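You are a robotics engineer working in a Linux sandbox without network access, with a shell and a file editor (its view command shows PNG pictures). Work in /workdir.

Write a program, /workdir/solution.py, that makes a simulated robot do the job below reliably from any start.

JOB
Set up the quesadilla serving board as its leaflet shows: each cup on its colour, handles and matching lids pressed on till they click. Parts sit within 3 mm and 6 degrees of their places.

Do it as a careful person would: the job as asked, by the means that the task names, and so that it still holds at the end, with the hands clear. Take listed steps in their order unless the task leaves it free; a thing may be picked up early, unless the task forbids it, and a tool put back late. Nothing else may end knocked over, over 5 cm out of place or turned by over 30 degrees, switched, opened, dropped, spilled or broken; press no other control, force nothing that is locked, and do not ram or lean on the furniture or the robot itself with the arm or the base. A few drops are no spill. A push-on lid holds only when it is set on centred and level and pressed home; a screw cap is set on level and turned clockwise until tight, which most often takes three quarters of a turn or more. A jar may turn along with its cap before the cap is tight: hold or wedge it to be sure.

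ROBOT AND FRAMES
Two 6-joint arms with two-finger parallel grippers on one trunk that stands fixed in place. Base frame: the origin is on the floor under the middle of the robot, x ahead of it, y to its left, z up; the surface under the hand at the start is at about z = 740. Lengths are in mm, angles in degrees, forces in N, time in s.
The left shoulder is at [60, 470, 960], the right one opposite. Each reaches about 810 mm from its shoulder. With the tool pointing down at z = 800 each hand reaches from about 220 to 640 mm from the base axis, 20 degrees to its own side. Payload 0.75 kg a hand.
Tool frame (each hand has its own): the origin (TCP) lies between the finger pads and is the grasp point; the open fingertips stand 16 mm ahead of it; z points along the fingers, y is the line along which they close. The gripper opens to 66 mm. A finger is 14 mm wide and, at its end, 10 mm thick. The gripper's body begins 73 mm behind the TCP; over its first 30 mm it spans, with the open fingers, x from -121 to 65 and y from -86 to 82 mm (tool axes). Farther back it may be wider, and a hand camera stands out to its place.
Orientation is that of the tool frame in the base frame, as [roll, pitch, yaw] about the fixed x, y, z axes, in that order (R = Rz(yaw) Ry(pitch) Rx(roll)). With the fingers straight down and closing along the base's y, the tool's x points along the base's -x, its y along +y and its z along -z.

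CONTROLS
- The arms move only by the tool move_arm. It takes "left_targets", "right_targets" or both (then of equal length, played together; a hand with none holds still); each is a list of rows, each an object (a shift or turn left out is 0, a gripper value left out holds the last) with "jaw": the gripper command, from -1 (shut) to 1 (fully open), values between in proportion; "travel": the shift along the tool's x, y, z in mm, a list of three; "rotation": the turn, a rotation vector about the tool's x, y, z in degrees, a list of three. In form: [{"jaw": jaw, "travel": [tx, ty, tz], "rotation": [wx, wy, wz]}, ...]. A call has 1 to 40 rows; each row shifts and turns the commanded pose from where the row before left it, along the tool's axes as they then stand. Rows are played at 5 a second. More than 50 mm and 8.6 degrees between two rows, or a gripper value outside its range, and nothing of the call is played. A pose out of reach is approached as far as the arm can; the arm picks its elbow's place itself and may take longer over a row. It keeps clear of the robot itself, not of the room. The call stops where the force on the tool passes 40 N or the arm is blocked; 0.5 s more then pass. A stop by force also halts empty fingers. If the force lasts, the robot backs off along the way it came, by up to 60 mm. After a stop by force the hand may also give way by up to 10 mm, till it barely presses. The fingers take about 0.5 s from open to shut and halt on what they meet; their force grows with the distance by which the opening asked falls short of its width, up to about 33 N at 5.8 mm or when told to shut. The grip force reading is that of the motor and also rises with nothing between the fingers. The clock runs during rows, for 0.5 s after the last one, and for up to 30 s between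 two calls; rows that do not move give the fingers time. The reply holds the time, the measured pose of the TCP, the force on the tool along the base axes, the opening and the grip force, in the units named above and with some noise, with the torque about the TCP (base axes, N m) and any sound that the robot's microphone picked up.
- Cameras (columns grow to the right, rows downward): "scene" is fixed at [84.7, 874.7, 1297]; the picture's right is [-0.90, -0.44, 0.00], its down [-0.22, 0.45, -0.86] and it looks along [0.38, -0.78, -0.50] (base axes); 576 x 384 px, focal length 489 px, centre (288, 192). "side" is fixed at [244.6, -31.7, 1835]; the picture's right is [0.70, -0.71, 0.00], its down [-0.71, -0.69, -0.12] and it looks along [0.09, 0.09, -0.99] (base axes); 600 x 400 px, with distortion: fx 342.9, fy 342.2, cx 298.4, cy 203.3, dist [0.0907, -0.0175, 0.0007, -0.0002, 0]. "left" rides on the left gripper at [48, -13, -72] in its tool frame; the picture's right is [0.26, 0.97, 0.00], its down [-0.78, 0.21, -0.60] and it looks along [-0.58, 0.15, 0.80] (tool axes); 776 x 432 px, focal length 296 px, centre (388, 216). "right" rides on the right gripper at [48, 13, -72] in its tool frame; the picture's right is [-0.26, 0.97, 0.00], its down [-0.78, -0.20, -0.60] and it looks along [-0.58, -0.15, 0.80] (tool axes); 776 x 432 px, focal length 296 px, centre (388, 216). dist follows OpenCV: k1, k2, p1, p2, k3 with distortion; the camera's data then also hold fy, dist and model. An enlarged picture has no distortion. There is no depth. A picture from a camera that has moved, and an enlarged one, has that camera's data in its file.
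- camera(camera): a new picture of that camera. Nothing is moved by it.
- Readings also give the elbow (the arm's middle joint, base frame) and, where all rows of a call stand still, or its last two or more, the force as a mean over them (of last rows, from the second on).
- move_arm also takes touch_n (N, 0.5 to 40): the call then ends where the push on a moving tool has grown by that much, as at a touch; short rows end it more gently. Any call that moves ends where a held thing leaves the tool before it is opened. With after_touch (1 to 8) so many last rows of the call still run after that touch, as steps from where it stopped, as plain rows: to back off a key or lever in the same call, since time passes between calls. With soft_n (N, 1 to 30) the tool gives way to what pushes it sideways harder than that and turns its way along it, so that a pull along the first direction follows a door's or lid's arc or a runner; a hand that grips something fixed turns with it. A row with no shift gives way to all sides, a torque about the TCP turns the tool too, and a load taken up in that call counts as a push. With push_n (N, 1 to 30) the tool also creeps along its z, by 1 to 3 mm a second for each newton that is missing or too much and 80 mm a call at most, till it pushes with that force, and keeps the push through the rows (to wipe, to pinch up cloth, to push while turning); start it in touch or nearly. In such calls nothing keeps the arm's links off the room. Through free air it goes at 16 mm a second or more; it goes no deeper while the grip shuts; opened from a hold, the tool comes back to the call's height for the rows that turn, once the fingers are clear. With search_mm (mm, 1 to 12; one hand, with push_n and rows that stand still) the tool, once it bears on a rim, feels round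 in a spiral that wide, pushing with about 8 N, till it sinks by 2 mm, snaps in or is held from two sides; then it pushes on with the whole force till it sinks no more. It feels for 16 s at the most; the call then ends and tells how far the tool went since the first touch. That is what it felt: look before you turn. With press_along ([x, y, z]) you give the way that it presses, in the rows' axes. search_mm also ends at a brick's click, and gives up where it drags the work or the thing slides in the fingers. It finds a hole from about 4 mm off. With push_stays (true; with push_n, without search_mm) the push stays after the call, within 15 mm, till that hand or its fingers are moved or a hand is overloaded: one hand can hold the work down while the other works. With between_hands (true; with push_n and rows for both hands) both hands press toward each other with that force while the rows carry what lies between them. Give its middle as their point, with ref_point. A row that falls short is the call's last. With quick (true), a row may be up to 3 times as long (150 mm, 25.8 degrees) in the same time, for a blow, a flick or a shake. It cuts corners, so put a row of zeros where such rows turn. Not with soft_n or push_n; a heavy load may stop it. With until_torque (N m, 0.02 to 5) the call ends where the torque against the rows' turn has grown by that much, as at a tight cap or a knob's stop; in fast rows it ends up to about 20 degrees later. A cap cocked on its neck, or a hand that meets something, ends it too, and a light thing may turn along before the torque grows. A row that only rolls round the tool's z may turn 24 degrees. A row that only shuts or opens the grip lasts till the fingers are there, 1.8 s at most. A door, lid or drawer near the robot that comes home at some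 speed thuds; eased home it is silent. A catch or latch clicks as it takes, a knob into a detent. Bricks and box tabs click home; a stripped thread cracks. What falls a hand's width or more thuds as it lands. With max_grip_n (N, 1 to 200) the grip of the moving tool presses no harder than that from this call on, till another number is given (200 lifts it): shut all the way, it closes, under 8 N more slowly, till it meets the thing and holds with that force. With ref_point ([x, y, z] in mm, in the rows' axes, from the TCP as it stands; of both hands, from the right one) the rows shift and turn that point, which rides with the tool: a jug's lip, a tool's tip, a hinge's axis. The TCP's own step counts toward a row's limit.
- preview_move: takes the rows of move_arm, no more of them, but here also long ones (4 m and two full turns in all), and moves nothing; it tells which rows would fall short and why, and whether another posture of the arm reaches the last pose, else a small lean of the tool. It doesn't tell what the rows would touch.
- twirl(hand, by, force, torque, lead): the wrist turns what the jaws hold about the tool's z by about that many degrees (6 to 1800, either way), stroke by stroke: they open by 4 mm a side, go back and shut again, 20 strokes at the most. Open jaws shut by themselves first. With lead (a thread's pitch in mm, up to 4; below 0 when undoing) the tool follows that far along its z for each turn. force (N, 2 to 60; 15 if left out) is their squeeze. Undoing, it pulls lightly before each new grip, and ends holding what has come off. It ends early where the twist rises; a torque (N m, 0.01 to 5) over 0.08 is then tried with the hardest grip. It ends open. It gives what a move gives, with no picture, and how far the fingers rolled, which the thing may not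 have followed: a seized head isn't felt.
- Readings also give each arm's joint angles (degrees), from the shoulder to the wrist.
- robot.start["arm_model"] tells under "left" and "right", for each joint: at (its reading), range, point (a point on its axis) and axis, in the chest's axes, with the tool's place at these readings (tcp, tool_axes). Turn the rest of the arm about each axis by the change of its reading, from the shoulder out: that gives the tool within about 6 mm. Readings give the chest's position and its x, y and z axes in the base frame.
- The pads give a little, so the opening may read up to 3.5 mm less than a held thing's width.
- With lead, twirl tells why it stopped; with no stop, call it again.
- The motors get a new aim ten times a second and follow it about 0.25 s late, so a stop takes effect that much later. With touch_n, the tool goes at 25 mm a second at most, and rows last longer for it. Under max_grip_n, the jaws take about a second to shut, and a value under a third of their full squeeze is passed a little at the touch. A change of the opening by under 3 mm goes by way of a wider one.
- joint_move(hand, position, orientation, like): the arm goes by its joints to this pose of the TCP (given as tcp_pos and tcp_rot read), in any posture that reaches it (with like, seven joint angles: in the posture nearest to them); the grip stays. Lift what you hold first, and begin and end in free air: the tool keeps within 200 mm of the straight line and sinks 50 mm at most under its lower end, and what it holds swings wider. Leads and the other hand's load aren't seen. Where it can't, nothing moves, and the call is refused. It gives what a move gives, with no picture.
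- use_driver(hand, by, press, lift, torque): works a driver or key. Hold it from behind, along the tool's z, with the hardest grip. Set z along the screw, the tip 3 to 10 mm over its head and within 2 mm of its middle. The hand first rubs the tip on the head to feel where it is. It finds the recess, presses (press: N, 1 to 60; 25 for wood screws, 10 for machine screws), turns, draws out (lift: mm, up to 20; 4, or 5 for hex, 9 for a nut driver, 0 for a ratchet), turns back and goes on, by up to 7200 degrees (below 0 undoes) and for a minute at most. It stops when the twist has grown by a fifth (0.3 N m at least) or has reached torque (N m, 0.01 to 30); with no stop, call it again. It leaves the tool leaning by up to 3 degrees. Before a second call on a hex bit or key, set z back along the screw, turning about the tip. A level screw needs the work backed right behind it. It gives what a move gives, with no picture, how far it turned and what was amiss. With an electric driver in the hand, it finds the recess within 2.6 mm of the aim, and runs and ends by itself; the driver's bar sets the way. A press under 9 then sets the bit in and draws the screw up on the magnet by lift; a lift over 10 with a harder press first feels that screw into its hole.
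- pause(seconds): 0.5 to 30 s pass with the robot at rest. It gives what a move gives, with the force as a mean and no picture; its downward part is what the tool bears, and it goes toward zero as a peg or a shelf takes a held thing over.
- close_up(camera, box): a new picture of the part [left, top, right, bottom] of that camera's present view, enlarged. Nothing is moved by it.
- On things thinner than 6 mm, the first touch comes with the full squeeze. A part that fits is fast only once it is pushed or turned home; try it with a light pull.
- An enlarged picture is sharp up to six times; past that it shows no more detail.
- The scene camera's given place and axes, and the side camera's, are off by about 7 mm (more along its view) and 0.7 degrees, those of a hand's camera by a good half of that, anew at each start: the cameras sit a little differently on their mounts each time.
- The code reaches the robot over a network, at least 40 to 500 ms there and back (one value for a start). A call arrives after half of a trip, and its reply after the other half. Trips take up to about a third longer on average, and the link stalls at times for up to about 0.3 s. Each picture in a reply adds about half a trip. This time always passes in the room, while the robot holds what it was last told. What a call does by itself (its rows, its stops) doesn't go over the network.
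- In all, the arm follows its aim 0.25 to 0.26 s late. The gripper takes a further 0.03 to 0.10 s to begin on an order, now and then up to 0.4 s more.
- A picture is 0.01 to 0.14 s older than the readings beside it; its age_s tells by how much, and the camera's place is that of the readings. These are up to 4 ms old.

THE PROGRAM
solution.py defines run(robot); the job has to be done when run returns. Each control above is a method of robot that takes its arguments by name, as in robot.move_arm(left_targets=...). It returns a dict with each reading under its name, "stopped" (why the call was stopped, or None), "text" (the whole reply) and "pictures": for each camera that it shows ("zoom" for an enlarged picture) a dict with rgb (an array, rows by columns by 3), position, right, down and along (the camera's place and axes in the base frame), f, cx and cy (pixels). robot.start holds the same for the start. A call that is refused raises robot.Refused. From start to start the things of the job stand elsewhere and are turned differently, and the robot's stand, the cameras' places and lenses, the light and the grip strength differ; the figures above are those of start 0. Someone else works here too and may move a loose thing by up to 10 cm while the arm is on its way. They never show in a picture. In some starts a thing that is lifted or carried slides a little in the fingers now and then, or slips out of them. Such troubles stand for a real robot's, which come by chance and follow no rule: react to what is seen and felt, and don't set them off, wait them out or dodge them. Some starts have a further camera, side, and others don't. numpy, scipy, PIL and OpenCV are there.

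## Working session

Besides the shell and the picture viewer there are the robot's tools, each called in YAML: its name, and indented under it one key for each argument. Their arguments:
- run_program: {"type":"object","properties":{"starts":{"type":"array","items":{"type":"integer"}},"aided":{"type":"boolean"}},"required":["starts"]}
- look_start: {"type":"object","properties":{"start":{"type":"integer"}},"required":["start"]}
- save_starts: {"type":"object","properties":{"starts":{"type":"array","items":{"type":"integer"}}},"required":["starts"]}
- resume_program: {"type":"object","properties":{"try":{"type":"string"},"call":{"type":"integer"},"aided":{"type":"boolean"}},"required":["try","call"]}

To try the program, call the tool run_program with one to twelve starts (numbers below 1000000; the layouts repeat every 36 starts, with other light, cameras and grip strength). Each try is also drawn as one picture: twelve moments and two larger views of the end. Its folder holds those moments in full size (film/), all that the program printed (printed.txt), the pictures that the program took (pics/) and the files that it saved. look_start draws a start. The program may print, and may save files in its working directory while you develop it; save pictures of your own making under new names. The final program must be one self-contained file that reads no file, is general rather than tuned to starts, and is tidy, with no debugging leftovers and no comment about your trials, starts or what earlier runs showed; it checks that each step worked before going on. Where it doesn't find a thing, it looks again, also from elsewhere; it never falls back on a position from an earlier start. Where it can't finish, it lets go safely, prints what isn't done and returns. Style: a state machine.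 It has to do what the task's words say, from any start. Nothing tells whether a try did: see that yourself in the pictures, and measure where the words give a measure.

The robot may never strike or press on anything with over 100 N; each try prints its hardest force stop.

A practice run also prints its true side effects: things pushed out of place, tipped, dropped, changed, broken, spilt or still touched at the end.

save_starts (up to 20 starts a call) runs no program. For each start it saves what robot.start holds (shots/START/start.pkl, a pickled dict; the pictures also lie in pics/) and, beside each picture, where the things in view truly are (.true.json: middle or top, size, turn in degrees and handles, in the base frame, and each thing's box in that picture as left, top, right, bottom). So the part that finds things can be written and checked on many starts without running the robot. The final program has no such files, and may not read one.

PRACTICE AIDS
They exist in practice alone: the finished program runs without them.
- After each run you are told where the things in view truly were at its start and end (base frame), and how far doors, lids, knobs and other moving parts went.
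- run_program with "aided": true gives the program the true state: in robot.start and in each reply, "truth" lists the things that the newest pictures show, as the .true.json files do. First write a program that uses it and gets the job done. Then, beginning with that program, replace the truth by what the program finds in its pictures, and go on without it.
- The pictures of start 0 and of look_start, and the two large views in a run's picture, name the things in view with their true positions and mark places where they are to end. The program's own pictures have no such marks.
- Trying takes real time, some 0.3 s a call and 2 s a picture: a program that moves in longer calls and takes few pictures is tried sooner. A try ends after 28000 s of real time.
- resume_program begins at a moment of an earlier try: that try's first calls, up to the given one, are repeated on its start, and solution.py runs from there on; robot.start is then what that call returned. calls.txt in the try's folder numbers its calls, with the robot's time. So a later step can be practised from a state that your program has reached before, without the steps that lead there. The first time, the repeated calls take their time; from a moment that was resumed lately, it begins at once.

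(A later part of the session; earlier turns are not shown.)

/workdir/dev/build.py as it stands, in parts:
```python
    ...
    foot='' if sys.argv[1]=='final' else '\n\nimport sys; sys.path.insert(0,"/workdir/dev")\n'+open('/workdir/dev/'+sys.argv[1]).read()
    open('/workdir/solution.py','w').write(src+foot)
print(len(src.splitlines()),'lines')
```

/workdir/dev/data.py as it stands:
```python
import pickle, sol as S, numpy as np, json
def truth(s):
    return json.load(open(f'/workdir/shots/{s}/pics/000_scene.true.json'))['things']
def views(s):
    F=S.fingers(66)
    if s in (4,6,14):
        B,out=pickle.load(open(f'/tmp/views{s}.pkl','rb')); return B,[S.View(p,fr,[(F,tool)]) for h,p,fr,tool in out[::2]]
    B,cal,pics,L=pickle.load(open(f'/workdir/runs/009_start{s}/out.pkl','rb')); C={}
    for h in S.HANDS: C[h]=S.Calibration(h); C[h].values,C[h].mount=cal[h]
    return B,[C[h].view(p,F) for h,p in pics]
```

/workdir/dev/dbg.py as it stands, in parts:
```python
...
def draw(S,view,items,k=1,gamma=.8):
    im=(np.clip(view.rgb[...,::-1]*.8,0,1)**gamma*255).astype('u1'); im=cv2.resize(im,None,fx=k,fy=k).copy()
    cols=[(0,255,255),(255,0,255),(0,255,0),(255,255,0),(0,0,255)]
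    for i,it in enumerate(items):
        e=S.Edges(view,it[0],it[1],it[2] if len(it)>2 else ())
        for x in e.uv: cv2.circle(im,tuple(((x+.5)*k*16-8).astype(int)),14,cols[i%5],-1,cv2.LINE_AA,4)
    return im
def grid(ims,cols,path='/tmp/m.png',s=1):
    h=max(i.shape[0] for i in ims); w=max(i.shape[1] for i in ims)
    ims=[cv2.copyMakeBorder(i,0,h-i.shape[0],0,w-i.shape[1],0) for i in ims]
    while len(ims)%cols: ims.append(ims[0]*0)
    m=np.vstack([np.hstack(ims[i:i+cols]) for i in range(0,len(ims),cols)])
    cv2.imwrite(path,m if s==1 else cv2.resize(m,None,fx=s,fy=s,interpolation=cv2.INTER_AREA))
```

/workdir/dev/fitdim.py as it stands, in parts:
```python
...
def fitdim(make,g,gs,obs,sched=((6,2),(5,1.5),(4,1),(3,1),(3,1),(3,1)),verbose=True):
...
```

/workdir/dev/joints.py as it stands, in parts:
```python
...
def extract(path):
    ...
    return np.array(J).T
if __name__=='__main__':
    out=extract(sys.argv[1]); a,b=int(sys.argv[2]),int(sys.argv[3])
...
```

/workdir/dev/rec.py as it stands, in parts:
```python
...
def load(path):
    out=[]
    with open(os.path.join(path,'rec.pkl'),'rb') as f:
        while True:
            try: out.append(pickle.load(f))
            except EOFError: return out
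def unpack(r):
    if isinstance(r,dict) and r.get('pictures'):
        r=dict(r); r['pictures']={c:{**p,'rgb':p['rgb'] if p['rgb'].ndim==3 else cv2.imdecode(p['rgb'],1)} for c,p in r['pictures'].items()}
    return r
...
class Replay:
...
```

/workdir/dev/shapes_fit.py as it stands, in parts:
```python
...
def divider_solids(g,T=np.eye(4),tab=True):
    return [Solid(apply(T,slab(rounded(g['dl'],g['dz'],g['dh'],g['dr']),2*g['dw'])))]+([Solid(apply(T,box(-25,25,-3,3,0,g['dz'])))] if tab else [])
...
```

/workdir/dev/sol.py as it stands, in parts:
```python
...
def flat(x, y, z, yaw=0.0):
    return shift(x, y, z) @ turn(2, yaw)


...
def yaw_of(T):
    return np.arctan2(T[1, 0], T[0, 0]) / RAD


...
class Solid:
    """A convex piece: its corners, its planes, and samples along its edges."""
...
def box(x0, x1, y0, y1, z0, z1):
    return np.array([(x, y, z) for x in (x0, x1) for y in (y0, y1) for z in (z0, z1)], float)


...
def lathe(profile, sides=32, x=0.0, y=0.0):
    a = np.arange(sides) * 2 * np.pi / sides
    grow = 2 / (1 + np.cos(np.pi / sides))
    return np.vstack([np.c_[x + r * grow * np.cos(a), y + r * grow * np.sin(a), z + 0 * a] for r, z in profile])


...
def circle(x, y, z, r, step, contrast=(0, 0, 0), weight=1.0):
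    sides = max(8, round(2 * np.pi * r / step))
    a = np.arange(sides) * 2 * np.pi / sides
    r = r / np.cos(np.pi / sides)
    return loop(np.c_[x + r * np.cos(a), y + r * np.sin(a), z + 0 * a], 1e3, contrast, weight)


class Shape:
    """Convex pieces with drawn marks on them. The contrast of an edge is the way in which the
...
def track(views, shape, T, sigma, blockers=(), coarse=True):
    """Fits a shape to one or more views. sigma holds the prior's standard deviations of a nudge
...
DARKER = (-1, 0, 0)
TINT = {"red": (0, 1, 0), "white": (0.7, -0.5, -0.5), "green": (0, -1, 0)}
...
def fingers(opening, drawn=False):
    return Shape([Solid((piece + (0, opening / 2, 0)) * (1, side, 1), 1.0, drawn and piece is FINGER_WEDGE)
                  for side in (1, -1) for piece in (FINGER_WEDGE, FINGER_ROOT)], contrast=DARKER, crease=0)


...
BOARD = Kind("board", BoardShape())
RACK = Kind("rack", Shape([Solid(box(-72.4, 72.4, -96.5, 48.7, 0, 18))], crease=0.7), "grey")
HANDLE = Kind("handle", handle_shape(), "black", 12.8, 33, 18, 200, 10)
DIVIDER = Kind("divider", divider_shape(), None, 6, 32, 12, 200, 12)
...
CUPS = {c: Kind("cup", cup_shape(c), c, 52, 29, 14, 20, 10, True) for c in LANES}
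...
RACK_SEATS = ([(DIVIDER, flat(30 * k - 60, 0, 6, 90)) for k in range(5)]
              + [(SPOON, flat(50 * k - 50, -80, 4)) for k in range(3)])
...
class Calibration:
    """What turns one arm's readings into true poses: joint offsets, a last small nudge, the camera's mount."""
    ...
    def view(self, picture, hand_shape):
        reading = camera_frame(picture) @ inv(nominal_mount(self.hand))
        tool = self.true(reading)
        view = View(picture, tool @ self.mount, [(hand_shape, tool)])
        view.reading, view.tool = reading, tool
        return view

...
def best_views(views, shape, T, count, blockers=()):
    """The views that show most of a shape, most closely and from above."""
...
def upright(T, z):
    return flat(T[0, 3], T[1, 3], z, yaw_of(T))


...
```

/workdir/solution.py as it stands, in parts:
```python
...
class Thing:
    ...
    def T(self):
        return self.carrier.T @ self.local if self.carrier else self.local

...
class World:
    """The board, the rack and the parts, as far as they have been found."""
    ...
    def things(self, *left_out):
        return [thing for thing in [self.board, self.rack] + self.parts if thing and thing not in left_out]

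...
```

```bash
cd /workdir/dev; cat > /tmp/a.py <<'E'
import sys; sys.path.insert(0,'/workdir/dev')
from joints import *
out=extract('/workdir/runs/011_start9')
for o in out[2:]:
    k=[1,2,4,5]
    print(o['n'],'dcmd',(o['traj'][-1]-o['traj'][0])[k],'dq',(o['q1']-o['q0'])[k],'lag',(o['traj'][-1]-o['q1'])[k],'F',o['F'].round(),o['M'][:2])
E
python /tmp/a.py
```

```text
6 dcmd [  1.41   8.85 -10.26  -0.05] dq [  1.26   8.46 -10.01  -0.06] lag [-0.26 -0.43  0.04 -0.31] F [ 1.00 -2.00  1.00] [ 0.07  0.11]
7 dcmd [ 0.07  0.15 -0.23 -0.00] dq [-0.05  0.29 -0.24 -0.01] lag [-0.14 -0.56  0.06 -0.30] F [ 0.00 -0.00  1.00] [ 0.06  0.12]
8 dcmd [ 0.07  0.15 -0.22 -0.00] dq [ 0.26 -0.13 -0.13 -0.10] lag [-0.32 -0.28 -0.03 -0.21] F [ 1.00 -1.00  2.00] [ 0.05  0.10]
9 dcmd [ 0.07  0.15 -0.22 -0.00] dq [ 0.12  0.07 -0.20  0.00] lag [-0.37 -0.21 -0.06 -0.21] F [ 1.00 -0.00  2.00] [ 0.09  0.12]
10 dcmd [ 0.08  0.15 -0.22 -0.00] dq [ 0.12  0.05 -0.17 -0.01] lag [-0.41 -0.11 -0.12 -0.20] F [ 2.00 -1.00  2.00] [ 0.06  0.10]
11 dcmd [ 0.08  0.14 -0.22 -0.00] dq [ 0.11  0.20 -0.23 -0.04] lag [-0.45 -0.17 -0.10 -0.16] F [-0.00 -0.00  1.00] [ 0.11  0.10]
12 dcmd [ 0.00 -0.30  0.00  0.00] dq [-0.00  0.07 -0.06  0.01] lag [-0.44 -0.53 -0.04 -0.17] F [-1.00  1.00  1.00] [-0.09 -0.01]
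13 dcmd [ 0.00 -0.30 -0.00 -0.00] dq [ 0.15 -0.14 -0.36  0.09] lag [-0.59 -0.70  0.32 -0.26] F [ 2.00 -3.00  2.00] [ 0.13  0.04]
14 dcmd [-0.00 -0.30  0.00  0.00] dq [ 0.01 -0.12  0.11  0.00] lag [-0.61 -0.88  0.21 -0.26] F [-7.00  7.00 -0.00] [-0.06 -0.14]
15 dcmd [-0.00 -0.30  0.00  0.00] dq [ 0.15 -0.59  0.36 -0.09] lag [-0.76 -0.59 -0.14 -0.17] F [-2.00  1.00  1.00] [ 0.14  0.06]
16 dcmd [ 0.00 -0.30  0.00 -0.00] dq [-0.11 -0.14 -0.16  0.05] lag [-0.65 -0.75  0.02 -0.22] F [-6.00  7.00 -1.00] [-0.13 -0.05]
17 dcmd [ 0.00 -0.30  0.00  0.00] dq [ 0.07 -0.72  0.22 -0.05] lag [-0.72 -0.33 -0.20 -0.17] F [-7.00  7.00 -1.00] [-0.04 -0.12]
18 dcmd [ 0.00 -0.30  0.00 -0.00] dq [ 0.03 -0.07 -0.17  0.01] lag [-0.75 -0.56 -0.03 -0.18] F [-1.00  1.00  1.00] [ 0.07  0.02]
19 dcmd [-0.00 -0.30 -0.00  0.00] dq [ 0.09 -0.32  0.10  0.08] lag [-0.83 -0.54 -0.13 -0.26] F [-3.00  3.00 -0.00] [ 0.08  0.13]
20 dcmd [-0.00  0.30  0.00 -0.00] dq [-0.10  0.37 -0.27  0.00] lag [-0.73 -0.61  0.14 -0.26] F [-6.00  6.00 -0.00] [-0.09 -0.13]
21 dcmd [ 0.00  0.30  0.00 -0.00] dq [ 0.00  0.40 -0.26 -0.00] lag [-0.73 -0.71  0.40 -0.26] F [ 3.00 -3.00  1.00] [ 0.16  0.05]
22 dcmd [ 0.00  0.30  0.00  0.00] dq [-0.03  0.09 -0.06 -0.02] lag [-0.70 -0.50  0.47 -0.24] F [ 2.00 -2.00  1.00] [ 0.02 -0.03]
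23 dcmd [-0.00  0.30 -0.00  0.00] dq [ 0.11 -0.15  0.54 -0.02] lag [-0.81 -0.05 -0.08 -0.22] F [-2.00  3.00  1.00] [-0.05 -0.10]
24 dcmd [-0.00  0.30  0.00  0.00] dq [ 0.03  0.04 -0.07 -0.01] lag [-0.84  0.21 -0.01 -0.21] F [ 3.00 -2.00  3.00] [ 0.15  0.07]
25 dcmd [-0.00  0.30 -0.00  0.00] dq [ 0.02  0.50  0.04  0.02] lag [-0.86  0.00 -0.05 -0.22] F [ 3.00 -2.00  2.00] [ 0.11  0.05]
26 dcmd [-0.00  0.30  0.00 -0.00] dq [-0.03  0.26 -0.02 -0.05] lag [-0.84  0.04 -0.03 -0.18] F [-1.00  2.00  1.00] [-0.08 -0.07]
27 dcmd [-0.00  0.30 -0.00  0.00] dq [-0.09  0.52 -0.15  0.02] lag [-0.75 -0.17  0.12 -0.20] F [ 1.00 -4.00  2.00] [ 0.11  0.06]
28 dcmd [-0.00 -1.20  0.00  0.00] dq [ 0.16 -0.83  0.38  0.00] lag [-0.91 -0.54 -0.26 -0.20] F [-6.00  5.00 -0.00] [ 0.03  0.03]
29 dcmd [-0.00 -0.00  0.00  0.00] dq [-0.02  0.02 -0.08  0.04] lag [-0.89 -0.56 -0.18 -0.25] F [-5.00  6.00 -1.00] [ 0.05  0.01]
30 dcmd [-0.00  1.20  0.00  0.00] dq [-0.04  0.62 -0.36 -0.01] lag [-0.85  0.02  0.18 -0.23] F [ 2.00 -1.00  2.00] [-0.02 -0.07]
31 dcmd [-0.00  0.00  0.00  0.00] dq [-0.04  0.14 -0.10  0.01] lag [-0.80 -0.13  0.28 -0.24] F [ 1.00 -2.00  1.00] [-0.01 -0.05]
32 dcmd [-0.00 -1.20 -0.00  0.00] dq [ 0.04 -0.41  0.02 -0.03] lag [-0.84 -0.92  0.26 -0.21] F [-3.00  4.00  0.00] [ 0.08  0.13]
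33 dcmd [-0.00  1.20  0.00  0.00] dq [ 0.03  0.30  0.17 -0.01] lag [-0.87 -0.02  0.09 -0.21] F [ 2.00 -2.00  2.00] [ 0.02 -0.01]
34 dcmd [-0.00 -2.40  0.00 -0.00] dq [ 0.23 -2.04  0.10 -0.07] lag [-1.10 -0.37 -0.01 -0.14] F [ 2.00 -3.00  1.00] [ 0.13  0.03]
35 dcmd [-0.00  2.40 -0.00  0.00] dq [-0.06  2.21 -0.01  0.05] lag [-1.04 -0.19 -0.00 -0.19] F [ 3.00 -4.00  2.00] [ 0.14  0.05]
36 dcmd [ 0.29 -0.55  0.26  0.00] dq [-0.02 -0.01 -0.04 -0.03] lag [-0.73 -0.73  0.30 -0.15] F [-6.00  6.00 -2.00] [-0.07 -0.08]
37 dcmd [ 0.29 -0.55  0.26  0.00] dq [ 0.08 -0.69  0.26  0.01] lag [-0.52 -0.59  0.30 -0.16] F [-5.00  5.00  0.00] [-0.06 -0.11]
38 dcmd [ 0.29 -0.56  0.27  0.00] dq [ 0.36 -0.73  0.29  0.05] lag [-0.59 -0.42  0.28 -0.20] F [-7.00  8.00 -1.00] [-0.08 -0.10]
39 dcmd [ 0.30 -0.57  0.27  0.00] dq [ 0.45 -0.81  0.43 -0.05] lag [-0.74 -0.18  0.11 -0.16] F [-7.00  8.00 -0.00] [-0.09 -0.11]
40 dcmd [ 0.30 -0.58  0.28  0.00] dq [ 0.06 -0.13  0.07  0.01] lag [-0.50 -0.63  0.32 -0.16] F [-7.00  7.00  0.00] [-0.11 -0.13]
41 dcmd [-0.30  0.58 -0.28 -0.00] dq [ 0.06 -0.05 -0.00  0.00] lag [-0.86  0.01  0.05 -0.17] F [-2.00  1.00  0.00] [ 0.04  0.00]
42 dcmd [-0.30  0.57 -0.27 -0.00] dq [ 0.02  0.28 -0.15  0.03] lag [-1.17  0.30 -0.07 -0.20] F [ 3.00 -3.00  2.00] [ 0.14  0.10]
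43 dcmd [-0.29  0.56 -0.27 -0.00] dq [-0.10  1.14 -0.61  0.02] lag [-1.36 -0.28  0.28 -0.21] F [ 4.00 -4.00 -0.00] [ 0.12  0.10]
44 dcmd [-0.29  0.55 -0.26 -0.00] dq [ 0.08  0.18  0.02  0.01] lag [-1.73  0.09 -0.01 -0.23] F [ 4.00 -5.00  1.00] [ 0.10  0.11]
45 dcmd [-0.29  0.55 -0.26 -0.00] dq [-0.02  0.71 -0.33 -0.03] lag [-2.00 -0.07  0.06 -0.20] F [ 6.00 -6.00 -0.00] [ 0.11  0.05]
46 dcmd [-0.28  0.54 -0.26 -0.00] dq [-0.04  0.71 -0.39  0.03] lag [-2.25 -0.24  0.19 -0.23] F [ 7.00 -7.00 -1.00] [ 0.13  0.06]
47 dcmd [-0.00 -0.00  0.30  0.00] dq [-0.12  0.15  0.26 -0.05] lag [-2.13 -0.39  0.24 -0.18] F [ 0.00 -1.00 -1.00] [-0.13 -0.07]
48 dcmd [-0.00  0.00  0.30  0.00] dq [ 0.13 -0.25  0.61 -0.17] lag [-2.26 -0.14 -0.07 -0.00] F [-1.00  0.00 -2.00] [-0.06 -0.12]
49 dcmd [-0.00 -0.00  0.30  0.00] dq [-0.15  0.20  0.32 -0.06] lag [-2.11 -0.34 -0.09  0.06] F [-1.00  1.00 -3.00] [-0.16 -0.04]
50 dcmd [-0.00 -0.00  0.30  0.00] dq [-0.01 -0.01  0.03  0.00] lag [-2.09 -0.33  0.18  0.06] F [ 3.00 -5.00 -1.00] [-0.03  0.02]
51 dcmd [ 0.00 -0.00 -0.30  0.00] dq [-0.05  0.05 -0.08  0.12] lag [-2.05 -0.38 -0.04 -0.05] F [-0.00  1.00 -2.00] [-0.09 -0.02]
52 dcmd [-0.00 -0.00 -0.30  0.00] dq [ 0.03  0.39 -0.86  0.06] lag [-2.07 -0.76  0.52 -0.11] F [ 6.00 -7.00 -1.00] [ 0.13  0.04]
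53 dcmd [-0.00 -0.00 -0.30  0.00] dq [ 0.03 -0.09  0.06  0.00] lag [-2.10 -0.67  0.15 -0.11] F [-0.00  0.00 -1.00] [ 0.01 -0.05]
54 dcmd [-0.00 -0.00 -0.30  0.00] dq [-0.04  0.02 -0.41 -0.00] lag [-2.06 -0.70  0.26 -0.11] F [ 4.00 -5.00 -0.00] [ 0.07  0.09]
55 dcmd [-0.00 -0.00  0.00  9.60] dq [-0.12 -0.66  0.47  9.61] lag [-1.94 -0.04 -0.21 -0.12] F [ 4.00 -6.00 -0.00] [ 0.09  0.00]
56 dcmd [ 0.00  0.00  0.00  0.00] dq [-0.02  0.04 -0.02  0.01] lag [-1.92 -0.08 -0.19 -0.13] F [ 4.00 -5.00  1.00] [ 0.06  0.01]
57 dcmd [ 0.00  0.00  0.00 -9.60] dq [ 0.04 -0.09  0.09 -9.45] lag [-1.96  0.02 -0.28 -0.29] F [ 1.00 -1.00 -1.00] [-0.07 -0.02]
58 dcmd [ 0.54  0.85 -1.38 -0.01] dq [-0.02  0.25 -0.79 -0.06] lag [-1.40  0.61 -0.87 -0.23] F [ 3.00 -4.00  1.00] [ 0.09  0.09]
59 dcmd [ 0.00  0.00  0.00  0.00] dq [-0.03  0.08 -0.05 -0.00] lag [-1.37  0.53 -0.82 -0.23] F [ 3.00 -4.00  1.00] [ 0.09  0.11]
```

```bash
cd /workdir/dev; cat fitdim.py; cat > replay.py <<'E'
"offline replay of a run with its own solution.py; returns the globals and all World.fit calls"
import sys,os,rec,devlog,tempfile,pickle
def replay(path,stop=10**9,src=None):
    path=os.path.abspath(path); g={'__name__':'x'}; exec(compile(open(src or path+'/solution.py').read(),'solution.py','exec'),g)
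    R=rec.Replay(path,stop); R.t=0; rec.Recorder=lambda r:r; fits=[]; jobs=[]
    fit=g['World'].fit
    def f(s,views,thing,T,sigma,*a,**k):
        r=fit(s,views,thing,T,sigma,*a,**k); fits.append(dict(n=R.n,view=views[0],thing=thing,T0=T,fit=r,all=[(t,t.T.copy(),t.carrier) for t in s.things()])); return r
    g['World'].fit=f
    init=g['Job'].__init__
    def i(s,*a): jobs.append(s); init(s,*a)
    g['Job'].__init__=i
    cwd=os.getcwd(); os.makedirs('/tmp/rp',exist_ok=True); os.chdir('/tmp/rp')
    try: g['run'](R)
    except rec.End as e: print('END',e)
    os.chdir(cwd)
    return g,jobs[0],fits
E
cat > /tmp/a.py <<'E'
import sys; sys.path.insert(0,'/workdir/dev')
import replay,pickle,rec
g,J,fits=replay.replay('/workdir/runs/010_start9')
pickle.dump(({h:(a.calibration.values,a.calibration.mount) for h,a in J.arms.items()},[(f['n'],f['thing'].kind.title,f['fit'].T) for f in fits]),open('/workdir/runs/010_start9/cal.pkl','wb'))
print(len(fits))
E
time python /tmp/a.py
```

```text
import numpy as np, sol as S
from scipy.spatial import cKDTree
def measure(e,half,step):
    t=e.responses(half,step); r=np.arange(len(t))
    pk=(t*np.exp(-.5*(np.arange(-half,half+1)/half)**2))[:,1:-1].argmax(1)+1
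    a,b,c=t[r,pk-1],t[r,pk],t[r,pk+1]
    found=(pk-half+np.clip((a-c)/(2*(a-2*b+c)-1e-9),-1,1))*step
    return found,b**2/(b**2+.02**2)*(b>.9*np.maximum(a,c))*e.weight
def fitdim(make,g,gs,obs,sched=((6,2),(5,1.5),(4,1),(3,1),(3,1),(3,1)),verbose=True):
    "make(g,arg)->Shape; obs: dict(views=[(view,arg)],T,sigma,blockers)"
    g=dict(g); g0=dict(g); keys=list(gs); n=len(keys)
    for o in obs: o['d']=np.zeros(6); o['sigma']=np.maximum(np.array(o['sigma'],float),1e-3)
    for half,step in sched:
        cache={}
        def sh(k,arg):
            if (k,arg) not in cache: cache[k,arg]=make(g if k is None else {**g,k:g[k]+.25},arg)
            return cache[k,arg]
        rows=[]
        for o in obs:
            T=S.nudge(o['T'],o['d']); A=[];J=[];F=[];W=[]
            for v,arg in o['views']:
                e=S.Edges(v,sh(None,arg),T,o.get('blockers',()))
                if len(e.uv)<3: continue
                f,w=measure(e,half,step); cols=[]
                for k in keys:
                    e2=S.Edges(v,sh(k,arg),T,o.get('blockers',()))
                    i=cKDTree(np.c_[e2.uv,e2.normal*10,e2.marks[:,:3]*2]).query(np.c_[e.uv,e.normal*10,e.marks[:,:3]*2])[1]
                    d=((e2.uv[i]-e.uv)*(e.normal+e2.normal[i])/2).sum(1)/.25
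                    d[np.abs(d)>4*v.f/np.linalg.norm(v.eye-T[:3,3])+10]=0; cols.append(d)
                A.append(np.array(cols).T);J.append(e.jacobian);F.append(f);W.append(w*min(1,100/max(w.sum(),1)))
            rows.append((np.vstack(A),np.vstack(J),np.concatenate(F),np.concatenate(W)) if A else None)
        N=n+6*len(obs); x=np.zeros(N)
        prior=np.r_[[1/gs[k]**2 for k in keys],np.concatenate([1/o['sigma']**2 for o in obs])]
        cur=np.r_[[g[k]-g0[k] for k in keys],np.concatenate([o['d'] for o in obs])]
        for it in range(6):
            H=np.diag(prior); b=-prior*cur; ss=sw=st=0
            for i,r in enumerate(rows):
                if r is None: continue
                idx=np.r_[:n,n+6*i:n+6*i+6]; M=np.c_[r[0],r[1]]; res=r[2]-M@x[idx]
                w=r[3]/(1+(res/(.45*half*step))**2)**2
                H[np.ix_(idx,idx)]+=M.T@(M*w[:,None]); b[idx]+=M.T@(w*r[2]); ss+=w@res**2; sw+=w.sum(); st+=r[3].sum()
            x=np.linalg.solve(H,b)
        for j,k in enumerate(keys): g[k]+=x[j]
        for i,o in enumerate(obs): o['d']=o['d']+x[n+6*i:n+6*i+6]
        if verbose: print({k:round(float(g[k]),2) for k in keys},'rms %.2f in %.2f'%(np.sqrt(ss/sw),sw/st))
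    print('sd',dict(zip(keys,np.sqrt(np.diag(np.linalg.inv(H)))[:n].round(2).tolist())))
    for o in obs: o['fit']=S.nudge(o['T'],o['d'])
    return g
185 0
50
real	0m43.665s
user	0m54.553s
sys	0m2.456s
```

```bash
cd /workdir/dev; cat >> data.py <<'E'
def runviews(path):
    import rec
    cal,fits=pickle.load(open(path+'/cal.pkl','rb')); C={}; V={}; n=0; op={h:66 for h in S.HANDS}
    for h in S.HANDS: C[h]=S.Calibration(h); C[h].values,C[h].mount=cal[h]
    for name,k,r in rec.load(path)[1:]:
        if isinstance(r,str): continue
        n+=1
        if name=='camera' and k['camera'] in S.HANDS:
            h=k['camera']; V[n]=C[h].view(rec.unpack(r)['pictures'][h],S.fingers(round(op[h]))); V[n].hand=h
        elif 'left_opening' in r: op={h:r[h+'_opening'] for h in S.HANDS}
    return V,fits
E
cat > /tmp/a.py <<'E'
import sys; sys.path.insert(0,'/workdir/dev')
from sol import *; import data,fitdim,dbg,sol as S, shapes_fit as F
np.set_printoptions(suppress=True,precision=2,linewidth=200)
V,fits=data.runviews('/workdir/runs/010_start9'); far=[v for n,v in V.items() if n<49]
P={(n,t):T for n,t,T in fits}
def handle(g,c=None):
    l,w,z0,z1,k=g['l'],g['w'],g['z0'],g['z1'],g['k']
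    a=np.radians([0,30,60,90]); bar=np.vstack([box(-l+k-k*np.cos(t),l-k+k*np.cos(t),-w+k-k*np.cos(t),w-k+k*np.cos(t),z0+k-k*np.sin(t),z1-k+k*np.sin(t)) for t in a])
    return Shape([Solid(bar)]+[Solid(lathe([(g['r'],0),(g['r'],z0)],16,x)) for x in (-36,36)],contrast=DARKER,crease=0)
B=flat(426.3,49.6,763.6,-91+0.4)
B=P[130,'board']; B=track([V[n] for n in (60,62,74)],BOARD.shape,upright(B,764),[1,1,1,.1,.1,.5]).T; print(B[:3,3],yaw_of(B))
obs=[dict(views=[(v,0) for v in [V[51],V[53]]+best_views(far,HANDLE.shape,P[53,'handle'],3)],T=upright(P[53,'handle'],740),sigma=[2,2,.7,.1,.1,2]),
     dict(views=[(v,0) for v in [V[79],V[81]]+best_views(far,HANDLE.shape,P[81,'handle'],3)],T=upright(P[81,'handle'],740),sigma=[2,2,.7,.1,.1,2]),
     dict(views=[(V[n],0) for n in (74,116,130,143,157,134)],T=B@flat(-143,0,0,90),sigma=[1,1,3,.1,.1,1]),
     dict(views=[(V[n],0) for n in (102,116,130,143,157,185)],T=B@flat(143,0,0,90),sigma=[1,1,3,.1,.1,1])]
g=fitdim.fitdim(handle,dict(l=49.5,w=7,z0=28,z1=40,k=3,r=7.5),dict(l=2,w=1,z0=3,z1=3,k=1,r=1),obs)
for o in obs: print(o['d'])
ims=[dbg.draw(S,V[n],[(handle(g),o['fit']) for o in obs]) for n in (53,81,130,143)]
dbg.grid(ims,2)
E
python /tmp/a.py
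```

```text
[425.88  49.54 763.19] -90.91152509214369
{'l': 49.26, 'w': 6.81, 'z0': 26.58, 'z1': 38.77, 'k': 4.23, 'r': 7.69} rms 0.82 in 0.95
{'l': 49.32, 'w': 6.72, 'z0': 26.63, 'z1': 38.46, 'k': 3.77, 'r': 7.72} rms 0.63 in 0.93
{'l': 49.43, 'w': 6.72, 'z0': 26.65, 'z1': 38.18, 'k': 3.5, 'r': 7.77} rms 0.47 in 0.85
{'l': 49.53, 'w': 6.74, 'z0': 26.68, 'z1': 38.17, 'k': 3.48, 'r': 7.78} rms 0.38 in 0.82
{'l': 49.53, 'w': 6.74, 'z0': 26.67, 'z1': 38.17, 'k': 3.5, 'r': 7.78} rms 0.38 in 0.82
{'l': 49.54, 'w': 6.74, 'z0': 26.66, 'z1': 38.17, 'k': 3.51, 'r': 7.78} rms 0.38 in 0.82
sd {'l': 0.08, 'w': 0.05, 'z0': 0.19, 'z1': 0.19, 'k': 0.35, 'r': 0.03}
[ 0.04 -0.16 -0.71 -0.    0.02 -0.07]
[-0.08 -0.3   0.47 -0.06 -0.03  0.02]
[ 0.43 -0.04  1.38 -0.09  0.03 -0.78]
[-0.06  0.09  1.85 -0.01  0.01  0.09]
```

View /tmp/m.png

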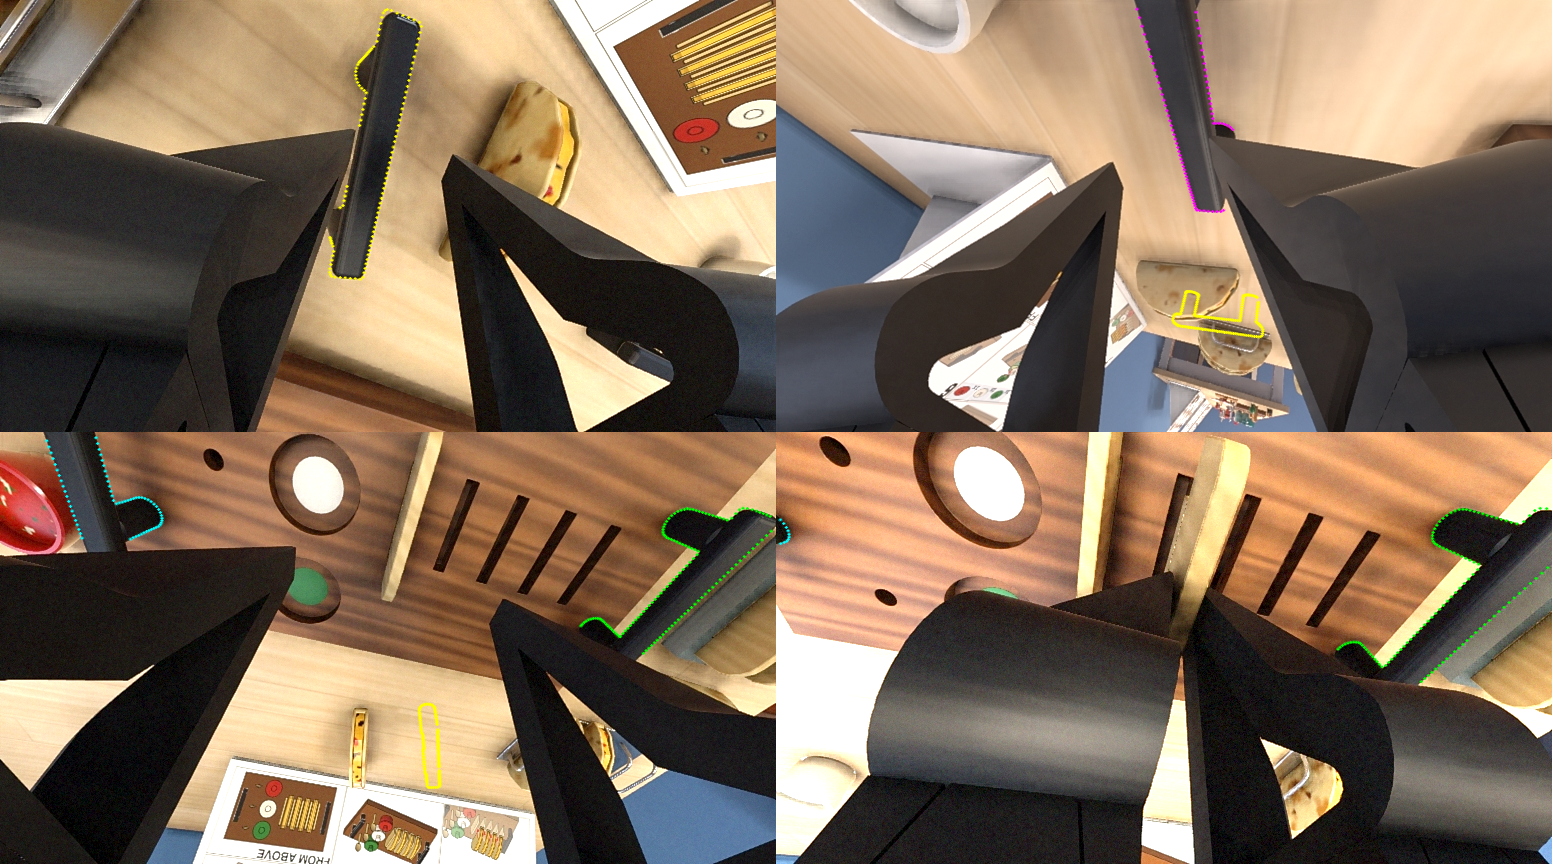

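```bash
cd /workdir/dev; cat > /tmp/a.py <<'E'
import sys; sys.path.insert(0,'/workdir/dev')
from sol import *; import data,fitdim,dbg,sol as S, shapes_fit as F
np.set_printoptions(suppress=True,precision=2,linewidth=200)
V,fits=data.runviews('/workdir/runs/010_start9'); far=[v for n,v in V.items() if n<49]
P={(n,t):T for n,t,T in fits}
B=flat(425.88,49.54,763.19,-90.9)
def div(g,c=None): return Shape(F.divider_solids(g),crease=.7)
bl=[(BOARD.shape,B)]
obs=[dict(views=[(V[n],0) for n in (130,143,145,157,171,185)],T=B@flat(4,0,-12,90),sigma=[1,1,.3,1,.1,1],blockers=bl),
     dict(views=[(V[n],0) for n in (157,171,185)],T=B@flat(-25,0,-12,90),sigma=[1,1,.3,1,.1,1],blockers=bl+[(DIVIDER.shape,B@flat(4,0,-12,90))])]
R=upright(P[134,'rack'],739.3)
for k in range(3):
    obs.append(dict(views=[(V[n],0) for n in (62,74,107,109,134,136)]+[(v,0) for v in best_views(far,RACK.shape,R,3)],T=R@RACK_SEATS[4-k][1],sigma=[1,1,.3,1,.1,1],blockers=[(RACK.shape,R)]+[(DIVIDER.shape,R@RACK_SEATS[j][1]) for j in range(5) if j!=4-k]))
g=fitdim.fitdim(div,dict(dl=42,dz=12,dh=46,dr=11.6,dw=3),dict(dl=2,dh=2,dr=3,dw=1),obs)
for o in obs: print(o['d'])
ims=[dbg.draw(S,V[n],[(div(g),o['fit'],o['blockers']) for o in obs]) for n in (107,157,185,74)]
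def cup(g,c): return Shape([Solid(lathe([(g['r0'],0),(g['rm'],18),(g['r1'],g['h']-g['c']),(g['r1']-g['c'],g['h'])]))],[circle(0,0,g['h'],g['ri'],3,weight=.5)],TINT[c],crease=0)
obs=[]
for c,xy,ns in (('green',(391,-213.5),(102,162,164)),('red',(472.8,-160.8),(102,88,162,185)),('white',(724,-188),())):
    T=flat(*xy,740); obs.append(dict(views=[(V[n],c) for n in ns]+[(v,c) for v in best_views(far,CUPS[c].shape,T,4)],T=T,sigma=[2,2,.5,.1,.1,.1]))
obs.append(dict(views=[(V[171],'green')],T=P[171,'green cup'],sigma=[2,2,2,2,2,.1]))
obs.append(dict(views=[(V[185],'green')],T=P[185,'green cup'],sigma=[2,2,2,2,2,.1]))
g=fitdim.fitdim(cup,dict(r0=20,rm=23.5,r1=26,h=34,c=.7,ri=23),dict(r0=2,rm=2,r1=1,h=2,ri=1),obs)
for o in obs: print(o['d'])
ims+=[dbg.draw(S,V[n],[(cup(g,'green'),obs[i]['fit']) for i in I]) for n,I in ((164,(0,1)),(102,(0,1)),(171,(3,)),(185,(4,)))]
dbg.grid(ims,2)
E
python /tmp/a.py | grep -v "rms 0.[6-9]"
```

```text
{'dl': 41.14, 'dh': 46.18, 'dr': 10.06, 'dw': 2.67} rms 1.64 in 0.79
{'dl': 40.95, 'dh': 45.71, 'dr': 8.08, 'dw': 2.87} rms 0.49 in 0.73
{'dl': 40.97, 'dh': 45.74, 'dr': 8.06, 'dw': 2.87} rms 0.49 in 0.74
{'dl': 40.98, 'dh': 45.75, 'dr': 8.05, 'dw': 2.87} rms 0.49 in 0.74
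sd {'dl': 0.1, 'dh': 0.1, 'dr': 0.21, 'dw': 0.01}
[ 1.56 -0.12  1.05  0.2   0.02  0.55]
[1.99 0.29 0.9  0.38 0.   0.72]
[ 0.5   0.26 -0.91 -0.41  0.   -0.18]
[ 0.58  0.63 -0.73  0.12 -0.   -0.19]
[ 0.7   0.33 -0.58 -0.11  0.05 -0.42]
{'r0': 18.58, 'rm': 23.15, 'r1': 25.21, 'h': 34.27, 'ri': 24.2} rms 1.76 in 0.77
{'r0': 19.85, 'rm': 23.08, 'r1': 25.47, 'h': 32.31, 'ri': 24.77} rms 1.24 in 0.73
{'r0': 20.22, 'rm': 23.43, 'r1': 25.81, 'h': 32.17, 'ri': 25.35} rms 0.59 in 0.64
sd {'r0': 0.07, 'rm': 0.05, 'r1': 0.03, 'h': 0.15, 'ri': 0.04}
[-0.07  0.59  0.75  0.03  0.05  0.  ]
[-0.1   0.02 -0.61  0.02  0.05 -0.  ]
[-0.56 -0.73  1.29 -0.   -0.01 -0.  ]
[-0.18 -2.63  3.74 -2.98 -1.12 -0.  ]
[-0.29  0.62  1.66  1.57  0.59 -0.  ]
```

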